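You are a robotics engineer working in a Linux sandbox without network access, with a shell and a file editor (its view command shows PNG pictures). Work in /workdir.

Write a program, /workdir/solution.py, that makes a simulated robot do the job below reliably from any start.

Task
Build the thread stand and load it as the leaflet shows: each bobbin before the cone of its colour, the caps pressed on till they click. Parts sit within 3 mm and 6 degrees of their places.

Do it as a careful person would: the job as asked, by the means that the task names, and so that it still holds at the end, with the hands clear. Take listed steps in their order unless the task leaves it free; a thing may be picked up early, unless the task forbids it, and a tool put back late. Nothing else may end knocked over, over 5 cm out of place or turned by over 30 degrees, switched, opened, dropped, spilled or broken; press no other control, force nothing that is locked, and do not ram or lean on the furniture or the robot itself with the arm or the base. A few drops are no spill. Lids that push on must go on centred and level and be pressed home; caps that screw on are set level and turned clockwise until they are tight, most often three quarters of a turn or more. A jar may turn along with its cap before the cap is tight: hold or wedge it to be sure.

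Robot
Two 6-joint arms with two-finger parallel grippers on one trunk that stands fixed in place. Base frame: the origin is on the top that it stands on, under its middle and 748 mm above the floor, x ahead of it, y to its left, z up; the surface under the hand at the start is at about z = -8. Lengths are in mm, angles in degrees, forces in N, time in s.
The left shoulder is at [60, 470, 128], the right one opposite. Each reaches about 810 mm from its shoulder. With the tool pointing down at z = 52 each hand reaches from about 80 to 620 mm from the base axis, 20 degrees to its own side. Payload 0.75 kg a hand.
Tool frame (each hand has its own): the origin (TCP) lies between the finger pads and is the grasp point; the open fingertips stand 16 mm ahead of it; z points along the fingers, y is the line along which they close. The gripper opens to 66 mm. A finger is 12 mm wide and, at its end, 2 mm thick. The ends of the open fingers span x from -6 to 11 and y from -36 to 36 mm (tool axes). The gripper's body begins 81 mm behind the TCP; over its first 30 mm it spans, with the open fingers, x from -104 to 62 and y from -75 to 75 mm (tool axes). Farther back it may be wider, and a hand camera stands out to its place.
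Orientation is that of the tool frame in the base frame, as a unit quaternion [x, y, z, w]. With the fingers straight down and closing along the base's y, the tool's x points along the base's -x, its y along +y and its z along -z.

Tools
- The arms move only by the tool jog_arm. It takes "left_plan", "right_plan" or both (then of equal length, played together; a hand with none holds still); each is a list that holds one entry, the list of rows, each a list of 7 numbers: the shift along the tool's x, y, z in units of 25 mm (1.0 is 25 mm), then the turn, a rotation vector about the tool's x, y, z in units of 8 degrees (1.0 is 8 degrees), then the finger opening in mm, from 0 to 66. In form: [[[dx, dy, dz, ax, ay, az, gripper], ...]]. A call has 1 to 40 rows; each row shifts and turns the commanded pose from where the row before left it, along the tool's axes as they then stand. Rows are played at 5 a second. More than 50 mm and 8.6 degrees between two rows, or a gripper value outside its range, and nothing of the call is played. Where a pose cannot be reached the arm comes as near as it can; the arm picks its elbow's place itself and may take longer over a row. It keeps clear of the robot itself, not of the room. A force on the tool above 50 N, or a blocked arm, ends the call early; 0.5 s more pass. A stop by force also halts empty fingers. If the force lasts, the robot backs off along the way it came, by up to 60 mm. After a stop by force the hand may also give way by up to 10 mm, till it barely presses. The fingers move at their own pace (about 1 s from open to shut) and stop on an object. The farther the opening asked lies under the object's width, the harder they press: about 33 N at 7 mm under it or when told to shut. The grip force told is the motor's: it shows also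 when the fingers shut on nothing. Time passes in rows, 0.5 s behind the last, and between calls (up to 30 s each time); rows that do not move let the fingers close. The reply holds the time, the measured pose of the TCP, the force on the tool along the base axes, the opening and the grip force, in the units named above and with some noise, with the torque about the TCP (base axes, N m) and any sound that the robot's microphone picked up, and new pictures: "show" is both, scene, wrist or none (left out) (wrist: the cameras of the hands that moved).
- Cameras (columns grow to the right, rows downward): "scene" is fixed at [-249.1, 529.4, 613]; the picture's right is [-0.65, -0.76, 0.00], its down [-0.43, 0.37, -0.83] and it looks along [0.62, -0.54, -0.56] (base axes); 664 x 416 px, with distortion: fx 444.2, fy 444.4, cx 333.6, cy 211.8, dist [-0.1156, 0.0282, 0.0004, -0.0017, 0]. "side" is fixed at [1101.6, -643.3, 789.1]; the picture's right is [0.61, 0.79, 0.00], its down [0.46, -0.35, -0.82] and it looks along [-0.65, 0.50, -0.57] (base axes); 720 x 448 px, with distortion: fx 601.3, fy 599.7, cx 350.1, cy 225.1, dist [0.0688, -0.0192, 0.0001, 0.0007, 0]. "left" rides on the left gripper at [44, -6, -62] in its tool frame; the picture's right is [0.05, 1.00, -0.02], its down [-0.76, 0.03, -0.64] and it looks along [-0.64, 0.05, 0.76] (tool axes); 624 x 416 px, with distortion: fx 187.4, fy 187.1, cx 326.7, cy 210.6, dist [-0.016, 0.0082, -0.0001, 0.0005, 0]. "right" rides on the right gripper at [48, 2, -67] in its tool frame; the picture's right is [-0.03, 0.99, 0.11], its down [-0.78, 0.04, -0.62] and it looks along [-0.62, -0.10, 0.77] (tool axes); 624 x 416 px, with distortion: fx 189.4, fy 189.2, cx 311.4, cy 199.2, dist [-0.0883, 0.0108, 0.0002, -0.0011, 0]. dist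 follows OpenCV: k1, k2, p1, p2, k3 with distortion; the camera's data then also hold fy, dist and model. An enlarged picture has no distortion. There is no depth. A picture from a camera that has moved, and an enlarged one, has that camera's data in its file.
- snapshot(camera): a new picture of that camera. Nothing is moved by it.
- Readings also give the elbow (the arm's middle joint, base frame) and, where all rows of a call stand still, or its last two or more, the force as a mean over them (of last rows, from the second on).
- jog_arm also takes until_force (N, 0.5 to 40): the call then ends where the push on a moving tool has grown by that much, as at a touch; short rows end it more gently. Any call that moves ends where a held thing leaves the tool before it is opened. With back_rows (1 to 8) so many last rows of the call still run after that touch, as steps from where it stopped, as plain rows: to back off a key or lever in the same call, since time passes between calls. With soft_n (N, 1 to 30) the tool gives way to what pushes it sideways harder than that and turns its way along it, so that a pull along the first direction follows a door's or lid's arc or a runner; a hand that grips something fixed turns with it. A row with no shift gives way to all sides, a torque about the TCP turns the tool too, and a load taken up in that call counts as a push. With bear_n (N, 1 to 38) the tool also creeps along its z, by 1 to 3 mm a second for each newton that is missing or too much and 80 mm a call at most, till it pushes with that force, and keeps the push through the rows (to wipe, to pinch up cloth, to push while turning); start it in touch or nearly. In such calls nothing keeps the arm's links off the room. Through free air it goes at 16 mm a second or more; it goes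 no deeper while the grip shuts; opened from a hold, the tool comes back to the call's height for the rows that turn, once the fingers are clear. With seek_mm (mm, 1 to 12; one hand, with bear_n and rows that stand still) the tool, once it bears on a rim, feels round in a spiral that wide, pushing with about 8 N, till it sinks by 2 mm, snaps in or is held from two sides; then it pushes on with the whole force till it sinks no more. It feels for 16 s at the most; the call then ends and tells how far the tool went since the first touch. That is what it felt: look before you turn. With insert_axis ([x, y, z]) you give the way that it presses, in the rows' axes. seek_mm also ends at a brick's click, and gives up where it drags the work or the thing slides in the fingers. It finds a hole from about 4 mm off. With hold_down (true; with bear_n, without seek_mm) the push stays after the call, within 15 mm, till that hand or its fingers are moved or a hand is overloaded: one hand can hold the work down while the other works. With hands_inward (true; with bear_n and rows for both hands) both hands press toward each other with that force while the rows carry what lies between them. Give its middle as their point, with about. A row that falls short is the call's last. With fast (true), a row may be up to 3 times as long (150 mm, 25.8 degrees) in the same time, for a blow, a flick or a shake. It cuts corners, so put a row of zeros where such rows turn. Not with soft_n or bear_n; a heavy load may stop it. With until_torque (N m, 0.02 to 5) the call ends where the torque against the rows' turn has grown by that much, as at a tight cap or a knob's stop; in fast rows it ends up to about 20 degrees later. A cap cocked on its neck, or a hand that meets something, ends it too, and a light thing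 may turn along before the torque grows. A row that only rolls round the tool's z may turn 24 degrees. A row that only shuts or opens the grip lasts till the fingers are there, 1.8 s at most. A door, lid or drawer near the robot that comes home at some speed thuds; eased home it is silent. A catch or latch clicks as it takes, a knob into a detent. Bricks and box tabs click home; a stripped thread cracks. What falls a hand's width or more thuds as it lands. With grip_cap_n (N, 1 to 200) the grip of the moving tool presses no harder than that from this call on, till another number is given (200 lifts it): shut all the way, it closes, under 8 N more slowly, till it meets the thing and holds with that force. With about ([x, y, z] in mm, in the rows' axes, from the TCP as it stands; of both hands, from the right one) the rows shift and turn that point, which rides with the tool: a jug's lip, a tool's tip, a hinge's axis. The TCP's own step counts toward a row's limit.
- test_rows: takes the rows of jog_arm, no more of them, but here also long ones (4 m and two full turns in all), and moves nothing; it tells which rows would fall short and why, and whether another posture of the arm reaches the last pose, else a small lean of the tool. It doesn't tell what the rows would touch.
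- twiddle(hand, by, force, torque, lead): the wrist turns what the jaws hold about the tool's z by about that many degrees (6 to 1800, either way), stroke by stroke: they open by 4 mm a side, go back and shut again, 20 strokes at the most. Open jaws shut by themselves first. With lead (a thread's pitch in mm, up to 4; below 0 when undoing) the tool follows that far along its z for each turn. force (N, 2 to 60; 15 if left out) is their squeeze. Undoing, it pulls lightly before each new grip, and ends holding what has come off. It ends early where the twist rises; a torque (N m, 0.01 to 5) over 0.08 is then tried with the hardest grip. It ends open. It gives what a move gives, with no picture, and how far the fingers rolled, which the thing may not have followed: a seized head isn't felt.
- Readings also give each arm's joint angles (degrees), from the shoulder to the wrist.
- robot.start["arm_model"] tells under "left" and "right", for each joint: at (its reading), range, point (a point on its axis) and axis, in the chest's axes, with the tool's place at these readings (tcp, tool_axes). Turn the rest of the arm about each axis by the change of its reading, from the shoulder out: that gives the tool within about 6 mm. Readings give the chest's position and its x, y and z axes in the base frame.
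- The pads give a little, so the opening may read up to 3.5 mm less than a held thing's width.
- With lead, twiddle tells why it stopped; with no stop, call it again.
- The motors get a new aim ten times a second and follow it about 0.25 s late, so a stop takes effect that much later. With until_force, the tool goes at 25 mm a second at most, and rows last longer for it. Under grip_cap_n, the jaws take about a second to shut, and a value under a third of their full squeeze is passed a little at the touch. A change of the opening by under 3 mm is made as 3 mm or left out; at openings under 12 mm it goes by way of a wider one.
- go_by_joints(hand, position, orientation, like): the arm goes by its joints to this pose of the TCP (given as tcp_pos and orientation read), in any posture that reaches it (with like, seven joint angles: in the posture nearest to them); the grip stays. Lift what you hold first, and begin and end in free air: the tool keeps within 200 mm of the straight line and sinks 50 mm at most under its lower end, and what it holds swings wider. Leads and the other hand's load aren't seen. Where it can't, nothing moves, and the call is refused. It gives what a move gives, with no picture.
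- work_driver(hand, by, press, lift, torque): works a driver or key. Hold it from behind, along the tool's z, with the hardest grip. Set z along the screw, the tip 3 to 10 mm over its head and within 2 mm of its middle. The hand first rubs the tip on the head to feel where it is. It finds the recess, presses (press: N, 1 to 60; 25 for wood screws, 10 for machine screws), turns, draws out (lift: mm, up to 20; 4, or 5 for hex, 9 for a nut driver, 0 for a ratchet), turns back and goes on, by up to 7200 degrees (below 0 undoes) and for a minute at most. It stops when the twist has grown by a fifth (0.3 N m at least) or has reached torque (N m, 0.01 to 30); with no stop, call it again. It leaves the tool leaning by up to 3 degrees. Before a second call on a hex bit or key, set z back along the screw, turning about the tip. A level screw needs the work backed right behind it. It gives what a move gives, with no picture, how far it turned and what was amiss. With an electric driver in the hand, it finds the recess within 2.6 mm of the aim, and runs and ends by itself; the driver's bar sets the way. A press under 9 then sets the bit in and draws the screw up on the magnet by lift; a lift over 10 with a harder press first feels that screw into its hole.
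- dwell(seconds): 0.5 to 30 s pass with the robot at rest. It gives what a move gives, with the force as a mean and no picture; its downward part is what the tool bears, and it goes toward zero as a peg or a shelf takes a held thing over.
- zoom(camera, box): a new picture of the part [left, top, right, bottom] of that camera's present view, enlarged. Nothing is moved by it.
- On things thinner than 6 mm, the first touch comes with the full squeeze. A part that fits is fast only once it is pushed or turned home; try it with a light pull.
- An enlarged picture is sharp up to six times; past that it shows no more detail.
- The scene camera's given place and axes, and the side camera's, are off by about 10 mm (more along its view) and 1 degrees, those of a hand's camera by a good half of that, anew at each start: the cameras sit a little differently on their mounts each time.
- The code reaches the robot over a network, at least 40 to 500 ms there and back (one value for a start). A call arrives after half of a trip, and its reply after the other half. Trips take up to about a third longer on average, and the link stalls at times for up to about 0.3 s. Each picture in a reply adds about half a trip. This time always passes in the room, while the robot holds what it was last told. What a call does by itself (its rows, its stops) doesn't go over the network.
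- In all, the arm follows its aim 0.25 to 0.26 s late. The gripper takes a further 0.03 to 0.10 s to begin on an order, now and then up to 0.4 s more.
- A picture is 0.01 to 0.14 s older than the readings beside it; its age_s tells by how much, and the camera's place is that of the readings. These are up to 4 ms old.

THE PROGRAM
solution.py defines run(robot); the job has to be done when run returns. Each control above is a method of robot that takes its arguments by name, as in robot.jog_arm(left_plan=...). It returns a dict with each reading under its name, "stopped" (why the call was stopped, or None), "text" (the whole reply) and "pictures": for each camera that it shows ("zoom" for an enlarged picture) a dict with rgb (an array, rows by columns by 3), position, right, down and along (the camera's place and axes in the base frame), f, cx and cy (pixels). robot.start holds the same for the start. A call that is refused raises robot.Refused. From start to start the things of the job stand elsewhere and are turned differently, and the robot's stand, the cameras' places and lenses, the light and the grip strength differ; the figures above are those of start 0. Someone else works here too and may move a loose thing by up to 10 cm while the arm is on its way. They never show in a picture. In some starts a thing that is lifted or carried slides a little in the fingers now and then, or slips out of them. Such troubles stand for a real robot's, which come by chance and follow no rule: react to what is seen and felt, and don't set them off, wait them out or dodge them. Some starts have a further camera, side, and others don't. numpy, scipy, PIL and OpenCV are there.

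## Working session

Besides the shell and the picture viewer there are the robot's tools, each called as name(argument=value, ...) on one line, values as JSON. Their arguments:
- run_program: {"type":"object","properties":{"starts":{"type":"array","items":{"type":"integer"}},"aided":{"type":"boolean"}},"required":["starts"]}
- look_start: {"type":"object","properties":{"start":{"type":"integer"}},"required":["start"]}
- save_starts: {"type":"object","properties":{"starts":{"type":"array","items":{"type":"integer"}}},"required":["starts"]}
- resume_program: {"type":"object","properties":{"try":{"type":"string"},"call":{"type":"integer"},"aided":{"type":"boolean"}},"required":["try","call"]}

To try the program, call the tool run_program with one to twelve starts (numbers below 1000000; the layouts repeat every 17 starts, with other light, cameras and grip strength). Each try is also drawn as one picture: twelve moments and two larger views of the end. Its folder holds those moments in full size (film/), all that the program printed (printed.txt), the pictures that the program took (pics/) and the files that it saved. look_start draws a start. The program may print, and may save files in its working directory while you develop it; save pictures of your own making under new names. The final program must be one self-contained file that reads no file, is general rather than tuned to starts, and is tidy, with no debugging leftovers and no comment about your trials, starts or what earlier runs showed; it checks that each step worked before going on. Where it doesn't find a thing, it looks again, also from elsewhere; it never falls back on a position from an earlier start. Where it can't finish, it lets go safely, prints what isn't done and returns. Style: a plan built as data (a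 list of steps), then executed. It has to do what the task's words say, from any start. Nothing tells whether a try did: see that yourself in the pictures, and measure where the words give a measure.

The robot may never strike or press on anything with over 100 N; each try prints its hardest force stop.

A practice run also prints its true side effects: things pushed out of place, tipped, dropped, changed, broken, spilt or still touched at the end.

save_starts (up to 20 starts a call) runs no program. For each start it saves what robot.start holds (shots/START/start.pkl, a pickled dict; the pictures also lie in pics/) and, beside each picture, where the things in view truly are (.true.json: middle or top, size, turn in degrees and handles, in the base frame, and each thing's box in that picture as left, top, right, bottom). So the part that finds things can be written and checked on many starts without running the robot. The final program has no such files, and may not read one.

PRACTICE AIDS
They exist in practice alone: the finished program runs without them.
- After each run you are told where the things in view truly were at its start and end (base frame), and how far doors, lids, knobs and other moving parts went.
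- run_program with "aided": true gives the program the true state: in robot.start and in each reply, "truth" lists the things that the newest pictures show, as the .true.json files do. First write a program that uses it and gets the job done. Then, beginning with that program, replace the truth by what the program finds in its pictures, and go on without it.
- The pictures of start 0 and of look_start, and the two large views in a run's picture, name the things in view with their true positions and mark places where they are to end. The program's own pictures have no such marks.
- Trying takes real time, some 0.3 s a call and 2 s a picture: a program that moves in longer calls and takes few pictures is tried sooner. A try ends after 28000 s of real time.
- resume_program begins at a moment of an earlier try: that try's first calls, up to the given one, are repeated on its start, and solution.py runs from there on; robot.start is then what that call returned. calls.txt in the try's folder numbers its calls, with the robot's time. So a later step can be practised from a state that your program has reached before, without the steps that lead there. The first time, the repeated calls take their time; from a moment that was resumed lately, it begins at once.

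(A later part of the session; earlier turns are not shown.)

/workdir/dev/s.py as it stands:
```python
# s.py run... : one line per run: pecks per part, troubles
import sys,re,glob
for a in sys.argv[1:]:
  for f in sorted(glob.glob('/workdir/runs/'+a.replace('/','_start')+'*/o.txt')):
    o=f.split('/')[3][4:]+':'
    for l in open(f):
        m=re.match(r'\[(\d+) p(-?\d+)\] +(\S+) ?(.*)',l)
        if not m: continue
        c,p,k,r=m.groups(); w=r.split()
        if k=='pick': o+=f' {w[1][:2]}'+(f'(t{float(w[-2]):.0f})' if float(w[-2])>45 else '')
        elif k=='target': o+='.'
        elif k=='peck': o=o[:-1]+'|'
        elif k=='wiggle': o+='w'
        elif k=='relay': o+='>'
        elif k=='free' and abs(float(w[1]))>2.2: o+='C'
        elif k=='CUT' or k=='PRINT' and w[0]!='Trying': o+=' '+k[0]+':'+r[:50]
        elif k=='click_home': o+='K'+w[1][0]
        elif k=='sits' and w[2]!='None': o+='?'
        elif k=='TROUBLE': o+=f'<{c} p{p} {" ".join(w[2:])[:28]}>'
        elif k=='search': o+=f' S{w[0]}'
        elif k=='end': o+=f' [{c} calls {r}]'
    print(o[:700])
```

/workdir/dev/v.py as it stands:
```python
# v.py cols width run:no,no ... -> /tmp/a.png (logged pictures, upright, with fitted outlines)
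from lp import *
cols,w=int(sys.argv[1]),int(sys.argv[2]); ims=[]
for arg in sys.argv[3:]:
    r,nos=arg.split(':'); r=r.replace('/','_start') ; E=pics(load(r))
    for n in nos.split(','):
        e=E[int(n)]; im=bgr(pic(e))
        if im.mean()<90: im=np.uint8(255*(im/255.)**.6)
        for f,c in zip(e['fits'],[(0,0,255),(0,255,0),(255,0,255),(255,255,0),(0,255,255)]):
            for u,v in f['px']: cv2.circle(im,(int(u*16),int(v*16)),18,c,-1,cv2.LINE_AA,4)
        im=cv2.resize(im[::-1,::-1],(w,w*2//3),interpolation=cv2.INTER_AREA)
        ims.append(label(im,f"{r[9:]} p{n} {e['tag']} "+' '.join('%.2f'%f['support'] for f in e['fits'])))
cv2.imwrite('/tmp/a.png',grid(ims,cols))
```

run_program(starts=[153,155,156,158,159,161,163,164])

```text
start 153: the program ran to its end; ended at 1242 s after 702 calls; force stops 0; side effects: none; picture: runs/023_start153/film.png
truly, at the start (base frame, mm): thread stand base middle [318.0, -11.0, 40.0], turned -85.0 degrees; spool pin middle [274.0, 351.0, 50.0], turned -146.0 degrees; red thread cone middle [414.0, -211.0, 29.0], turned -85.0 degrees; red bobbin middle [262.0, -237.0, 3.0], turned -89.0 degrees; spool pin middle [403.0, 359.0, 50.0], turned -78.0 degrees; yellow thread cone middle [337.0, -218.0, 29.0], turned -85.0 degrees; yellow bobbin middle [287.0, -331.0, 3.0], turned -159.0 degrees; spool pin middle [313.0, 197.0, 47.0], turned 168.0 degrees; green thread cone middle [561.0, -265.0, 24.0], turned -138.0 degrees; green bobbin middle [212.0, -229.0, 3.0], turned -146.0 degrees; spool pin middle [376.0, 203.0, 47.0], turned -118.0 degrees; blue thread cone middle [427.0, -266.0, 29.0], turned -179.0 degrees; blue bobbin middle [417.0, -317.0, 3.0], turned 43.0 degrees; mast rod middle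 [334.0, 322.0, 48.0], turned -160.0 degrees; thread guide bar middle [198.0, -22.0, 4.0], turned -85.0 degrees; spool cap middle [160.0, 242.0, 7.0], turned 16.0 degrees
truly, at the end (base frame, mm): thread stand base middle [319.0, -11.0, 40.0], turned -85.0 degrees; spool pin middle [321.0, 24.0, 52.0], turned -176.0 degrees; red thread cone middle [316.0, 92.0, 54.0], turned -103.0 degrees; red bobbin middle [265.0, 87.0, 24.0], turned -86.0 degrees; spool pin middle [315.0, 91.0, 52.0], turned -120.0 degrees; yellow thread cone middle [322.0, 25.0, 54.0], turned -67.0 degrees; yellow bobbin middle [271.0, 19.0, 24.0], turned -132.0 degrees; spool pin middle [327.0, -44.0, 52.0], turned 147.0 degrees; green thread cone middle [328.0, -43.0, 54.0], turned -96.0 degrees; green bobbin middle [278.0, -48.0, 24.0], turned -140.0 degrees; spool pin middle [334.0, -111.0, 52.0], turned -147.0 degrees; blue thread cone middle [335.0, -111.0, 54.0], turned -161.0 degrees; blue bobbin middle [284.0, -115.0, 24.0], turned 73.0 degrees; mast rod middle [369.0, -6.0, 112.0], turned 157.0 degrees; thread guide bar middle [369.0, -6.0, 153.0], turned -85.0 degrees; spool cap middle [327.0, -44.0, 96.0], turned -16.0 degrees

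start 155: the program ran to its end; ended at 1276 s after 721 calls; force stops 0; side effects: none; picture: runs/023_start155/film.png
truly, at the start (base frame, mm): thread stand base middle [367.0, 9.0, 41.0], turned -89.0 degrees; spool pin middle [360.0, 392.0, 41.0], turned 114.0 degrees; red thread cone middle [442.0, -190.0, 31.0], turned -89.0 degrees; red bobbin middle [246.0, -309.0, 6.0], turned 58.0 degrees; spool pin middle [476.0, 377.0, 41.0], turned -175.0 degrees; yellow thread cone middle [368.0, -191.0, 31.0], turned -89.0 degrees; yellow bobbin middle [362.0, -260.0, 6.0], turned 171.0 degrees; spool pin middle [378.0, 209.0, 48.0], turned -46.0 degrees; green thread cone middle [440.0, -299.0, 31.0], turned 120.0 degrees; green bobbin middle [276.0, -203.0, 6.0], turned -80.0 degrees; spool pin middle [438.0, 209.0, 48.0], turned -126.0 degrees; blue thread cone middle [569.0, -255.0, 26.0], turned 41.0 degrees; blue bobbin middle [283.0, -327.0, 6.0], turned 7.0 degrees; mast rod middle [407.0, 327.0, 49.0], turned 127.0 degrees; thread guide bar middle [250.0, 8.0, 7.0], turned -89.0 degrees; spool cap middle [309.0, 324.0, 9.0], turned -4.0 degrees
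truly, at the end (base frame, mm): thread stand base middle [368.0, 10.0, 41.0], turned -90.0 degrees; spool pin middle [373.0, 42.0, 53.0], turned 80.0 degrees; red thread cone middle [373.0, 109.0, 55.0], turned -88.0 degrees; red bobbin middle [325.0, 108.0, 26.0], turned 130.0 degrees; spool pin middle [374.0, -23.0, 53.0], turned 136.0 degrees; yellow thread cone middle [373.0, 42.0, 55.0], turned -87.0 degrees; yellow bobbin middle [325.0, 42.0, 26.0], turned -164.0 degrees; spool pin middle [373.0, 107.0, 53.0], turned -57.0 degrees; green thread cone middle [375.0, -22.0, 55.0], turned 158.0 degrees; green bobbin middle [325.0, -23.0, 26.0], turned -67.0 degrees; spool pin middle [374.0, -88.0, 53.0], turned -150.0 degrees; blue thread cone middle [375.0, -87.0, 55.0], turned 66.0 degrees; blue bobbin middle [326.0, -88.0, 26.0], turned -15.0 degrees; mast rod middle [416.0, 10.0, 111.0], turned 79.0 degrees; thread guide bar middle [416.0, 10.0, 150.0], turned -90.0 degrees; spool cap middle [374.0, -23.0, 96.0], turned -52.0 degrees

start 156: the program ran to its end; ended at 1407 s after 786 calls; force stops 0; side effects: none; picture: runs/023_start156/film.png
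truly, at the start (base frame, mm): thread stand base middle [373.0, -4.0, 46.0], turned -89.0 degrees; spool pin middle [217.0, 334.0, 51.0], turned 123.0 degrees; red thread cone middle [452.0, -207.0, 36.0], turned -89.0 degrees; red bobbin middle [363.0, -338.0, 10.0], turned -173.0 degrees; spool pin middle [526.0, 283.0, 9.0], turned 92.0 degrees; yellow thread cone middle [375.0, -209.0, 36.0], turned -89.0 degrees; yellow bobbin middle [313.0, -394.0, 4.0], turned 163.0 degrees; spool pin middle [383.0, 201.0, 53.0], turned 17.0 degrees; green thread cone middle [320.0, -247.0, 36.0], turned 49.0 degrees; green bobbin middle [559.0, -266.0, 4.0], turned 33.0 degrees; spool pin middle [445.0, 202.0, 53.0], turned 179.0 degrees; blue thread cone middle [421.0, -333.0, 36.0], turned -109.0 degrees; blue bobbin middle [488.0, -389.0, 4.0], turned -8.0 degrees; mast rod middle [412.0, 323.0, 54.0], turned -173.0 degrees; thread guide bar middle [253.0, -6.0, 11.0], turned -89.0 degrees; spool cap middle [264.0, 321.0, 13.0], turned 161.0 degrees
truly, at the end (base frame, mm): thread stand base middle [373.0, -4.0, 46.0], turned -89.0 degrees; spool pin middle [378.0, 30.0, 58.0], turned 109.0 degrees; red thread cone middle [377.0, 98.0, 60.0], turned -96.0 degrees; red bobbin middle [328.0, 96.0, 31.0], turned -76.0 degrees; spool pin middle [377.0, 97.0, 58.0], turned -31.0 degrees; yellow thread cone middle [378.0, 31.0, 60.0], turned -64.0 degrees; yellow bobbin middle [329.0, 29.0, 31.0], turned -145.0 degrees; spool pin middle [380.0, -37.0, 58.0], turned -7.0 degrees; green thread cone middle [380.0, -37.0, 60.0], turned 61.0 degrees; green bobbin middle [330.0, -37.0, 31.0], turned 83.0 degrees; spool pin middle [380.0, -104.0, 58.0], turned -179.0 degrees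; blue thread cone middle [381.0, -103.0, 60.0], turned -86.0 degrees; blue bobbin middle [331.0, -104.0, 31.0], turned -8.0 degrees; mast rod middle [423.0, -3.0, 117.0], turned 163.0 degrees; thread guide bar middle [422.0, -3.0, 158.0], turned -89.0 degrees; spool cap middle [380.0, -37.0, 102.0], turned 137.0 degrees

start 158: the program ran to its end; ended at 1208 s after 749 calls; force stops 0; side effects: none; picture: runs/023_start158/film.png
truly, at the start (base frame, mm): thread stand base middle [338.0, -17.0, 41.0], turned -89.0 degrees; spool pin middle [449.0, 282.0, 51.0], turned -58.0 degrees; red thread cone middle [418.0, -219.0, 31.0], turned -89.0 degrees; red bobbin middle [263.0, -234.0, 5.0], turned -29.0 degrees; spool pin middle [435.0, 374.0, 41.0], turned 121.0 degrees; yellow thread cone middle [416.0, -300.0, 31.0], turned 124.0 degrees; yellow bobbin middle [240.0, -350.0, 5.0], turned -166.0 degrees; spool pin middle [346.0, 188.0, 48.0], turned 136.0 degrees; green thread cone middle [531.0, -259.0, 25.0], turned 76.0 degrees; green bobbin middle [220.0, -254.0, 5.0], turned 21.0 degrees; spool pin middle [408.0, 189.0, 48.0], turned -160.0 degrees; blue thread cone middle [345.0, -245.0, 31.0], turned -44.0 degrees; blue bobbin middle [321.0, -348.0, 5.0], turned -31.0 degrees; mast rod middle [375.0, 309.0, 49.0], turned -69.0 degrees; thread guide bar middle [219.0, -20.0, 6.0], turned -89.0 degrees; spool cap middle [208.0, 313.0, 9.0], turned -113.0 degrees
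truly, at the end (base frame, mm): thread stand base middle [338.0, -18.0, 41.0], turned -89.0 degrees; red thread cone middle [342.0, 82.0, 56.0], turned -76.0 degrees; red bobbin middle [293.0, 81.0, 26.0], turned -30.0 degrees; spool pin middle [342.0, 82.0, 54.0], turned 77.0 degrees; yellow thread cone middle [343.0, 17.0, 56.0], turned 163.0 degrees; yellow bobbin middle [294.0, 15.0, 26.0], turned -142.0 degrees; spool pin middle [345.0, -51.0, 54.0], turned 126.0 degrees; green thread cone middle [345.0, -51.0, 56.0], turned 100.0 degrees; green bobbin middle [295.0, -51.0, 26.0], turned 22.0 degrees; spool pin middle [346.0, -118.0, 54.0], turned -171.0 degrees; blue thread cone middle [346.0, -117.0, 56.0], turned -32.0 degrees; blue bobbin middle [296.0, -119.0, 26.0], turned -5.0 degrees; mast rod middle [387.0, -17.0, 113.0], turned -90.0 degrees; thread guide bar middle [387.0, -17.0, 152.0], turned -89.0 degrees; spool cap middle [343.0, 16.0, 97.0], turned -106.0 degrees; spool cap middle [346.0, -118.0, 97.0], turned 176.0 degrees

start 159: the program ran to its end; ended at 1537 s after 953 calls; force stops 0; side effects: none; picture: runs/023_start159/film.png
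truly, at the start (base frame, mm): thread stand base middle [337.0, 4.0, 46.0], turned -100.0 degrees; spool pin middle [398.0, 266.0, 52.0], turned -23.0 degrees; red thread cone middle [187.0, -162.0, 35.0], turned 129.0 degrees; red bobbin middle [280.0, -261.0, 9.0], turned 38.0 degrees; spool pin middle [458.0, 400.0, 45.0], turned -88.0 degrees; yellow thread cone middle [312.0, -187.0, 35.0], turned -146.0 degrees; yellow bobbin middle [574.0, -273.0, 3.0], turned -19.0 degrees; spool pin middle [387.0, 205.0, 52.0], turned -17.0 degrees; green thread cone middle [484.0, -286.0, 29.0], turned -34.0 degrees; green bobbin middle [325.0, -340.0, 9.0], turned 69.0 degrees; spool pin middle [448.0, 194.0, 52.0], turned -68.0 degrees; blue thread cone middle [372.0, -194.0, 35.0], turned 26.0 degrees; blue bobbin middle [193.0, -314.0, 9.0], turned -28.0 degrees; mast rod middle [439.0, 319.0, 53.0], turned -103.0 degrees; thread guide bar middle [218.0, 25.0, 10.0], turned -100.0 degrees; spool cap middle [360.0, 322.0, 13.0], turned 69.0 degrees
truly, at the end (base frame, mm): thread stand base middle [337.0, 6.0, 46.0], turned -101.0 degrees; spool pin middle [337.0, -29.0, 58.0], turned -57.0 degrees; red thread cone middle [361.0, 103.0, 60.0], turned 156.0 degrees; red bobbin middle [312.0, 113.0, 30.0], turned 84.0 degrees; spool pin middle [361.0, 104.0, 58.0], turned -133.0 degrees; yellow thread cone middle [349.0, 39.0, 60.0], turned -131.0 degrees; yellow bobbin middle [300.0, 47.0, 30.0], turned -5.0 degrees; spool pin middle [325.0, -94.0, 58.0], turned -44.0 degrees; green thread cone middle [338.0, -28.0, 60.0], turned -9.0 degrees; green bobbin middle [288.0, -19.0, 30.0], turned 84.0 degrees; spool pin middle [349.0, 38.0, 58.0], turned -90.0 degrees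; blue thread cone middle [325.0, -94.0, 60.0], turned 20.0 degrees; blue bobbin middle [276.0, -85.0, 30.0], turned -10.0 degrees; mast rod middle [387.0, -3.0, 118.0], turned -144.0 degrees; thread guide bar middle [387.0, -4.0, 158.0], turned -100.0 degrees; spool cap middle [337.0, -29.0, 102.0], turned 37.0 degrees

start 161: the program ran to its end; ended at 1430 s after 703 calls; force stops 0; side effects: none; picture: runs/023_start161/film.png
truly, at the start (base frame, mm): thread stand base middle [281.0, -8.0, 47.0], turned -93.0 degrees; spool pin middle [168.0, 330.0, 51.0], turned -67.0 degrees; red thread cone middle [342.0, -212.0, 36.0], turned -93.0 degrees; red bobbin middle [264.0, -394.0, 5.0], turned -179.0 degrees; spool pin middle [404.0, 360.0, 46.0], turned -35.0 degrees; yellow thread cone middle [268.0, -207.0, 36.0], turned -93.0 degrees; yellow bobbin middle [156.0, -252.0, 11.0], turned 177.0 degrees; spool pin middle [305.0, 191.0, 53.0], turned -74.0 degrees; green thread cone middle [345.0, -332.0, 36.0], turned -115.0 degrees; green bobbin middle [157.0, -329.0, 11.0], turned -69.0 degrees; spool pin middle [366.0, 188.0, 53.0], turned 149.0 degrees; blue thread cone middle [274.0, -286.0, 36.0], turned -76.0 degrees; blue bobbin middle [205.0, -382.0, 5.0], turned 40.0 degrees; mast rod middle [343.0, 308.0, 54.0], turned 159.0 degrees; thread guide bar middle [164.0, -1.0, 12.0], turned -93.0 degrees; spool cap middle [171.0, 269.0, 14.0], turned 143.0 degrees
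truly, at the end (base frame, mm): thread stand base middle [281.0, -8.0, 47.0], turned -93.0 degrees; spool pin middle [293.0, 89.0, 59.0], turned -66.0 degrees; red thread cone middle [293.0, 90.0, 61.0], turned -109.0 degrees; red bobbin middle [245.0, 92.0, 32.0], turned -172.0 degrees; spool pin middle [285.0, -41.0, 59.0], turned -86.0 degrees; yellow thread cone middle [289.0, 25.0, 61.0], turned -95.0 degrees; yellow bobbin middle [240.0, 27.0, 32.0], turned 175.0 degrees; spool pin middle [281.0, -106.0, 59.0], turned -90.0 degrees; green thread cone middle [286.0, -40.0, 61.0], turned -84.0 degrees; green bobbin middle [236.0, -38.0, 32.0], turned -59.0 degrees; spool pin middle [289.0, 24.0, 59.0], turned 124.0 degrees; blue thread cone middle [281.0, -105.0, 61.0], turned -68.0 degrees; blue bobbin middle [233.0, -102.0, 32.0], turned 60.0 degrees; mast rod middle [330.0, -11.0, 116.0], turned 107.0 degrees; thread guide bar middle [330.0, -11.0, 156.0], turned -93.0 degrees; spool cap middle [285.0, -41.0, 101.0], turned 140.0 degrees

start 163: the program ran to its end; ended at 1137 s after 708 calls; force stops 0; side effects: none; picture: runs/023_start163/film.png
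truly, at the start (base frame, mm): thread stand base middle [325.0, -15.0, 39.0], turned -84.0 degrees; spool pin middle [310.0, 248.0, 46.0], turned -9.0 degrees; red thread cone middle [420.0, -208.0, 29.0], turned -84.0 degrees; red bobbin middle [372.0, -394.0, -2.0], turned 107.0 degrees; spool pin middle [342.0, 365.0, 39.0], turned -63.0 degrees; yellow thread cone middle [345.0, -216.0, 29.0], turned -84.0 degrees; yellow bobbin middle [463.0, -325.0, 4.0], turned -61.0 degrees; spool pin middle [317.0, 187.0, 46.0], turned 130.0 degrees; green thread cone middle [299.0, -341.0, 29.0], turned 63.0 degrees; green bobbin middle [208.0, -223.0, 4.0], turned -150.0 degrees; spool pin middle [377.0, 194.0, 46.0], turned 68.0 degrees; blue thread cone middle [397.0, -296.0, 29.0], turned 180.0 degrees; blue bobbin middle [414.0, -348.0, 4.0], turned 114.0 degrees; mast rod middle [335.0, 309.0, 47.0], turned 5.0 degrees; thread guide bar middle [207.0, -27.0, 5.0], turned -84.0 degrees; spool cap middle [156.0, 356.0, 1.0], turned -77.0 degrees
truly, at the end (base frame, mm): thread stand base middle [326.0, -14.0, 39.0], turned -84.0 degrees; spool pin middle [328.0, 20.0, 52.0], turned -26.0 degrees; red thread cone middle [322.0, 86.0, 54.0], turned -52.0 degrees; red bobbin middle [273.0, 80.0, 24.0], turned 127.0 degrees; spool pin middle [335.0, -47.0, 52.0], turned -105.0 degrees; yellow thread cone middle [329.0, 21.0, 54.0], turned -52.0 degrees; yellow bobbin middle [279.0, 15.0, 24.0], turned -5.0 degrees; spool pin middle [341.0, -112.0, 52.0], turned 100.0 degrees; green thread cone middle [335.0, -46.0, 54.0], turned 95.0 degrees; green bobbin middle [286.0, -51.0, 24.0], turned -107.0 degrees; spool pin middle [321.0, 85.0, 52.0], turned 65.0 degrees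; blue thread cone middle [341.0, -111.0, 54.0], turned -149.0 degrees; blue bobbin middle [293.0, -116.0, 24.0], turned 74.0 degrees; mast rod middle [374.0, -9.0, 110.0], turned -25.0 degrees; thread guide bar middle [374.0, -9.0, 149.0], turned -84.0 degrees; spool cap middle [321.0, 85.0, 94.0], turned -111.0 degrees

start 164: the program ran to its end; ended at 1357 s after 775 calls; force stops 0; side effects: none; picture: runs/023_start164/film.png
truly, at the start (base frame, mm): thread stand base middle [297.0, -13.0, 44.0], turned -91.0 degrees; spool pin middle [393.0, 347.0, 53.0], turned -91.0 degrees; red thread cone middle [389.0, -346.0, 33.0], turned -155.0 degrees; red bobbin middle [226.0, -311.0, 7.0], turned -23.0 degrees; spool pin middle [463.0, 269.0, 7.0], turned 103.0 degrees; yellow thread cone middle [353.0, -214.0, 33.0], turned -89.0 degrees; yellow bobbin middle [234.0, -256.0, 7.0], turned -87.0 degrees; spool pin middle [314.0, 196.0, 51.0], turned 154.0 degrees; green thread cone middle [274.0, -313.0, 33.0], turned 174.0 degrees; green bobbin middle [177.0, -229.0, 7.0], turned 83.0 degrees; spool pin middle [378.0, 195.0, 51.0], turned 0.0 degrees; blue thread cone middle [300.0, -211.0, 33.0], turned -176.0 degrees; blue bobbin middle [331.0, -264.0, 7.0], turned 120.0 degrees; mast rod middle [348.0, 320.0, 52.0], turned -147.0 degrees; thread guide bar middle [175.0, -11.0, 8.0], turned -91.0 degrees; spool cap middle [157.0, 340.0, 10.0], turned 27.0 degrees
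truly, at the end (base frame, mm): thread stand base middle [297.0, -12.0, 44.0], turned -91.0 degrees; spool pin middle [303.0, 23.0, 57.0], turned -126.0 degrees; red thread cone middle [303.0, 91.0, 59.0], turned -92.0 degrees; red bobbin middle [254.0, 92.0, 28.0], turned 50.0 degrees; spool pin middle [304.0, 91.0, 57.0], turned -98.0 degrees; yellow thread cone middle [304.0, 24.0, 59.0], turned -51.0 degrees; yellow bobbin middle [253.0, 24.0, 28.0], turned -98.0 degrees; spool pin middle [302.0, -46.0, 57.0], turned 143.0 degrees; green thread cone middle [303.0, -45.0, 59.0], turned -158.0 degrees; green bobbin middle [251.0, -44.0, 28.0], turned 82.0 degrees; spool pin middle [301.0, -115.0, 57.0], turned -42.0 degrees; blue thread cone middle [301.0, -114.0, 59.0], turned -176.0 degrees; blue bobbin middle [251.0, -113.0, 28.0], turned -120.0 degrees; mast rod middle [347.0, -13.0, 117.0], turned -159.0 degrees; thread guide bar middle [347.0, -13.0, 158.0], turned -91.0 degrees; spool cap middle [304.0, 91.0, 101.0], turned 25.0 degrees
```

```bash
cd /workdir/dev; python3 s.py 023; python3 pk.py 023; ls ../runs/023_start153
```

```text
start153: bo| bo| bo| bo| pi|w pi| pi| pi| co| co| co| co| ca|KT ca| ca|KT ca|KT ma| ba| P:The stand is built and loaded. [702 calls cpu 43 t 1242 mem 320]
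start155: bo| bo| bo| bo|w pi| pi|w pi| pi| co| co| co| co| ca|KT ca|wKT ca|KT ca|KT ma| ba| P:The stand is built and loaded. [721 calls cpu 44 t 1276 mem 313]
start156: bo| bo<93 p31 it is not where it was seen> S3 bo| bo|w bo| pi| pi| pi| pi(t95)> pi(t65)| co| co| co| co| ca|KT ca|wKT ca|KT ca|ww|wKT ma|w ba| P:The stand is built and loaded. [786 calls cpu 120 t 1406 mem 350]
start158: bo| bo|w bo| bo|wC pi| pi|w pi| pi|w co| co| co| co| ca|wKT ca|wKT ca|KT ca|wKT ma| ba| P:The stand is built and loaded. [749 calls cpu 43 t 1208 mem 317]
start159: bo|w bo| bo| bo|w pi|w pi| pi| pi| co| co| co| co|??<470 p93 it does not sit on its seat> S3 co|??<520 p105 it does not sit on its seat> S3 co|??<571 p117 it does not sit on its seat> S3 co|??<622 p131 it does not sit on its seat> S3 co| ca|ww|wKT ca|wKT ca|KT ca|KT ma| ba| P:The stand is built and loaded. [953 calls cpu 54 t 1536 mem 319]
start161: bo| bo| bo| bo| pi| pi| pi| pi| co| co| co| co| ca|wKT ca|wKT ca|wKT ca|KT ma| ba| P:The stand is built and loaded. [703 calls cpu 43 t 1430 mem 306]
start163: bo| bo| bo| bo| pi| pi|w pi|w pi| co| co| co| co| ca|KT ca|KT ca|wKT ca|KT ma| ba| P:The stand is built and loaded. [708 calls cpu 45 t 1137 mem 321]
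start164: bo| bo| bo| bo|w pi|w pi| pi|w pi(t95)> pi(t65)|ww co| co| co| co| ca|KT ca|CCKT ca|KT ca|KT ma| ba| P:The stand is built and loaded. [775 calls cpu 125 t 1357 mem 356]
bobbin 32 parts 32 pecks; entered at [-0.78 -0.05] [0.23 0.2 ] poise calls 4.9
pin 32 parts 32 pecks; entered at [-0.98 -0.04] [0.8  0.44] poise calls 6.0
cone 36 parts 36 pecks; entered at [-0.62  0.18] [1.01 0.56] poise calls 5.4
cap 32 parts 34 pecks; entered at [-0.83 -0.04] [0.7 0.3] poise calls 5.5
mast 8 parts 8 pecks; entered at [ 0.71 -0.05] [0.69 0.4 ] poise calls 5.0
bar 8 parts 8 pecks; entered at [0.26 0.42] [0.57 0.47] poise calls 5.0
calls.txt
film
film.png
log.pkl
o.txt
pics
printed.txt
solution.py
```

View /workdir/runs/023_start159/film.png

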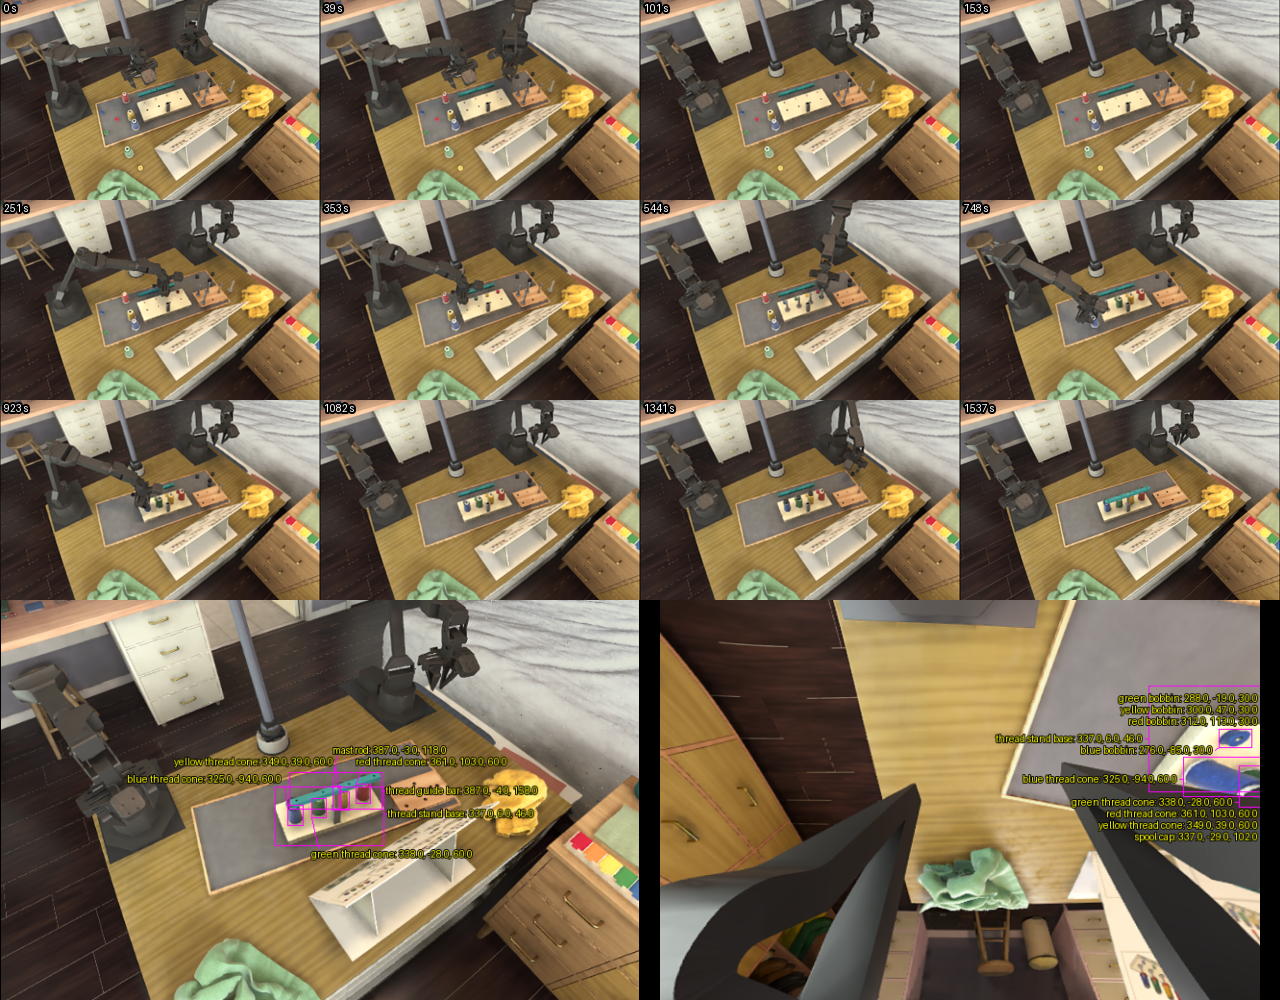

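```bash
cd /workdir/dev && sed -n '/pick blue cone/,/pick grey cap/p' ../runs/023_start159/o.txt | grep -v " off \| at \|poise\|maybe\|search\|PRINT\|find stand" | cut -c1-120 | head -75; python3 v.py 3 520 023/159:88,89,90,92,93,135
```

```text
[433 p85] pick blue cone right 0.00 0.93 [-0.2 -0.0 0.5] tilt 15.00 True
[441 p87]   load 0.91 163 [-0.8 -0.4 0.9 0.2 0.6 0.0]
[441 p87]   target 0.92 58 [0.4 2.8 0.9] stand True [0.3 -2.9 -0.1]
[448 p87]   peck [-0.7 -0.7 -8.4] -2.90 2.16
[457 p88]   load 0.88 138 [-0.7 0.2 -0.5 0.2 1.0 -0.0]
[457 p88]   miss [0.4 0.4 -0.4] 1.50
[457 p88]    press 10 6.00 [0.4 0.4 -0.4]
[459 p88]   home [0.6 1.4 -0.5] False
[461 p89]   free [0.0 -0.5 0.0] 0.57
[464 p90]   sits blue cone None 0.82 [0.7 4.4 0.2 -1.1 0.6 0.0]
[468 p92]   sits blue cone -25 0.87 [0.9 5.2 -0.6 -0.8 0.7 0.0]
[470 p93]   sits blue cone 25 0.91 [0.8 5.5 -0.3 -0.9 0.0 0.0]
[470 p93] TROUBLE blue cone it does not sit on its seat
[477 p96] found blue cone 0.82 [5.1 -97.0 0.3] 1.00
[479 p97] pick blue cone right 0.00 0.86 [0.2 -1.2 3.7] tilt 15.00 True
[487 p99]   load 0.90 161 [0.3 -0.4 0.3 -0.4 -0.8 0.0]
[487 p99]   target 0.92 60 [0.9 3.5 1.3] stand True [0.3 -0.3 -0.1]
[497 p99]   peck [-0.3 0.0 -8.9] -1.20 2.22
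[507 p100]   load 0.85 133 [-1.1 -0.4 0.1 0.2 1.7 0.0]
[507 p100]   miss [0.9 1.2 -0.5] 2.06
[507 p100]    press 10 8.20 [0.9 1.2 -0.5]
[509 p100]   home [1.0 1.4 -0.5] False
[511 p101]   free [4.0 1.0 0.0] 0.56
[514 p102]   sits blue cone None 0.83 [0.7 4.8 -0.2 -1.0 0.5 0.0]
[518 p104]   sits blue cone -25 0.86 [1.0 5.0 -0.3 -0.7 0.6 0.0]
[520 p105]   sits blue cone 25 0.90 [1.1 5.1 -0.2 -1.0 -0.0 -0.0]
[520 p105] TROUBLE blue cone it does not sit on its seat
[527 p108] found blue cone 0.81 [4.6 -96.6 0.2] 1.00
[529 p109] pick blue cone right 0.00 0.82 [0.5 -1.9 3.8] tilt 15.00 True
[537 p111]   load 0.90 161 [-0.2 -0.5 1.0 -0.1 -0.6 0.0]
[537 p111]   target 0.91 58 [0.4 3.2 1.2] stand True [0.3 -0.4 -0.1]
[547 p111]   peck [0.0 0.9 -5.7] -2.50 1.92
[558 p112]   load 0.87 134 [-0.6 0.1 0.2 0.1 0.8 -0.0]
[558 p112]   miss [0.8 1.0 -0.4] 1.30
[558 p112]    press 10 4.90 [0.8 1.0 -0.4]
[560 p112]   home [0.8 1.0 -0.5] False
[562 p113]   free [0.0 0.0 0.0] 0.57
[565 p114]   sits blue cone None 0.83 [0.3 4.5 -0.1 -1.1 0.6 0.0]
[569 p116]   sits blue cone -25 0.84 [0.8 4.5 -0.6 -0.9 0.6 0.0]
[571 p117]   sits blue cone 25 0.90 [0.7 4.5 -0.3 -0.8 0.1 0.0]
[571 p117] TROUBLE blue cone it does not sit on its seat
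[578 p120] found blue cone 0.79 [5.2 -97.8 0.3] 1.00
[582 p122] inspect red bobbin 0.88 [-0.0 4.0 -0.1 -0.1 0.0 0.0]
[582 p122] inspect yellow bobbin 0.85 [0.1 4.3 -0.0 -0.2 0.0 0.0]
[582 p122] inspect green bobbin 0.85 [0.1 3.9 0.1 -0.2 -0.1 -0.0]
[582 p122] inspect blue bobbin 0.91 [0.1 3.9 0.2 -0.7 0.2 -0.0]
[582 p122] inspect grey pin 0.57 [0.0 4.3 0.0 0.1 0.1 0.0]
[582 p122] inspect red cone 0.75 [1.7 3.6 -0.1 0.2 -0.2 0.0]
[582 p122] inspect yellow cone 0.79 [0.7 6.2 -0.3 0.1 -0.1 0.0]
[582 p122] inspect green cone 0.72 [1.2 5.7 -0.1 0.1 -0.0 0.0]
[584 p123] pick blue cone right 0.00 0.84 [-0.2 -1.3 3.5] tilt 15.00 True
[592 p125]   load 0.88 161 [0.9 -0.7 1.4 -0.5 -0.9 0.0]
[592 p125]   target 0.90 59 [0.8 3.6 1.3] stand True [0.3 -0.6 -0.1]
[600 p125]   peck [-0.2 -0.2 -6.8] -0.90 1.99
[609 p126]   load 0.87 135 [-1.6 0.4 -0.4 0.6 1.0 0.0]
[609 p126]   miss [-1.1 0.5 -0.5] 1.53
[609 p126]    press 10 6.80 [-1.1 0.5 -0.5]
[611 p126]   home [0.3 1.1 0.1] False
[613 p127]   free [0.0 0.0 1.0] 0.57
[616 p128]   sits blue cone None 0.81 [0.5 5.0 -0.1 -1.1 0.5 0.0]
[620 p130]   sits blue cone -25 0.88 [1.0 5.0 -0.5 -0.9 0.6 0.0]
[622 p131]   sits blue cone 25 0.91 [0.9 4.8 -0.4 -0.8 -0.0 -0.0]
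[622 p131] TROUBLE blue cone it does not sit on its seat
[629 p134] found blue cone 0.84 [5.2 -97.1 0.3] 1.00
[631 p135] pick blue cone right 0.00 0.82 [0.2 -1.5 3.7] tilt 15.00 True
[639 p137]   load 0.90 161 [0.3 -0.4 0.5 -0.0 -0.1 0.0]
[639 p137]   target 0.99 57 [0.2 3.1 1.1] stand True [0.1 -0.4 -0.1]
[645 p137]   peck [-0.8 -0.7 -7.6] -3.10 2.26
[655 p138]   load 0.91 138 [-0.5 0.2 -0.2 0.3 0.5 -0.0]
[655 p138]   miss [-0.3 -0.5 -0.7] 1.33
[655 p138]    press 10 5.20 [-0.3 -0.5 -0.7]
[657 p138]   home [0.2 1.0 -0.6] False
[659 p139]   free [1.0 0.0 0.0] 0.57
[662 p140]   sits blue cone None 0.82 [0.3 3.9 -0.1 -1.1 0.5 0.0]
[665 p141] pick grey cap left 0.71 0.89 [1.7 0.2 0.7] tilt 25.00 True
```

View /tmp/a.png

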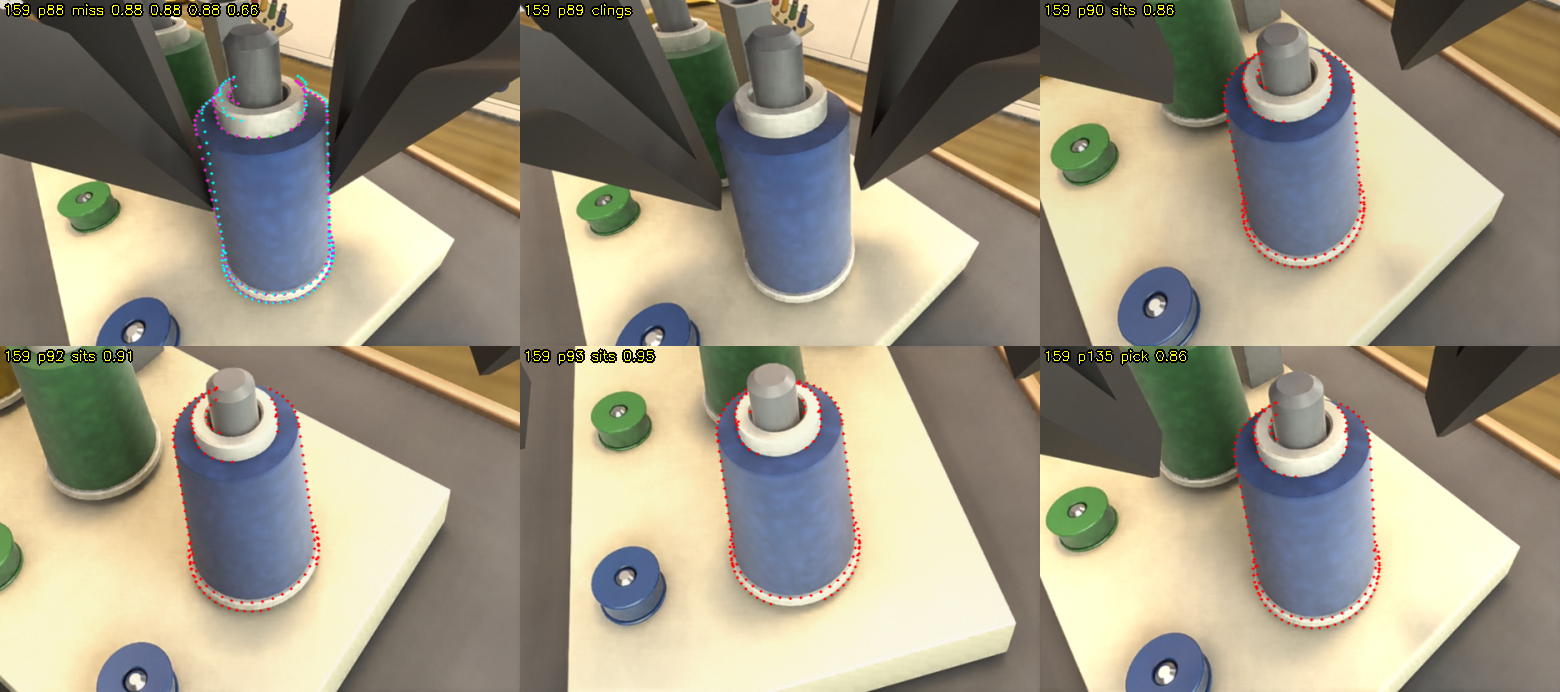

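```bash
cd /workdir/dev && grep "find stand\|target" ../runs/023_start159/o.txt | cut -c1-110 | tail -22; python3 v.py 2 800 023/159:86,91
```

```text
[288 p64]   target 0.98 57 [0.4 0.1 0.7] stand True [-0.3 -0.4 0.0]
[328 p69]   target 0.98 36 [0.8 -0.2 0.0] stand True [0.1 0.1 -0.0]
[364 p75]   target 0.95 44 [-0.2 0.5 -0.2] stand True [-0.5 -1.1 -0.0]
[399 p81]   target 0.94 54 [-0.0 0.6 -0.1] stand True [0.2 0.3 0.0]
[441 p87]   target 0.92 58 [0.4 2.8 0.9] stand True [0.3 -2.9 -0.1]
[466 p91] find stand 0.92 [-0.3 1.0 0.5 0.5 -0.0 0.1]
[487 p99]   target 0.92 60 [0.9 3.5 1.3] stand True [0.3 -0.3 -0.1]
[516 p103] find stand 0.92 [-0.3 1.4 0.5 0.4 -0.1 0.1]
[537 p111]   target 0.91 58 [0.4 3.2 1.2] stand True [0.3 -0.4 -0.1]
[567 p115] find stand 0.92 [-0.1 1.4 0.5 0.4 -0.0 0.1]
[580 p121] find stand 0.93 [-0.2 1.4 0.5 0.4 -0.0 0.0]
[592 p125]   target 0.90 59 [0.8 3.6 1.3] stand True [0.3 -0.6 -0.1]
[618 p129] find stand 0.92 [-0.2 1.7 0.5 0.4 -0.0 0.1]
[639 p137]   target 0.99 57 [0.2 3.1 1.1] stand True [0.1 -0.4 -0.1]
[674 p143]   target 1.00 23 [1.2 0.7 0.4] stand True [-0.0 4.0 -0.0]
[691 p145]   target 0.96 24 [0.4 -0.2 0.5] stand True [0.2 0.2 0.1]
[738 p151]   target 0.96 20 [0.6 0.6 0.5] stand True [-0.3 0.2 0.1]
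[788 p157]   target 0.98 19 [0.6 0.2 0.4] stand True [-0.1 0.0 0.0]
[836 p163]   target 0.76 19 [1.2 -0.3 0.7] stand True [-0.1 -0.5 0.0]
[889 p169]   target 0.94 69 [-0.7 0.6 1.5] stand True [-0.0 0.3 0.0]
[923 p174]   target 0.75 65 [0.2 0.3 0.7] stand True [-0.4 -1.1 -0.2]
[948 p177] find stand 0.98 [0.6 -1.8 0.4 0.4 0.1 0.1]
```

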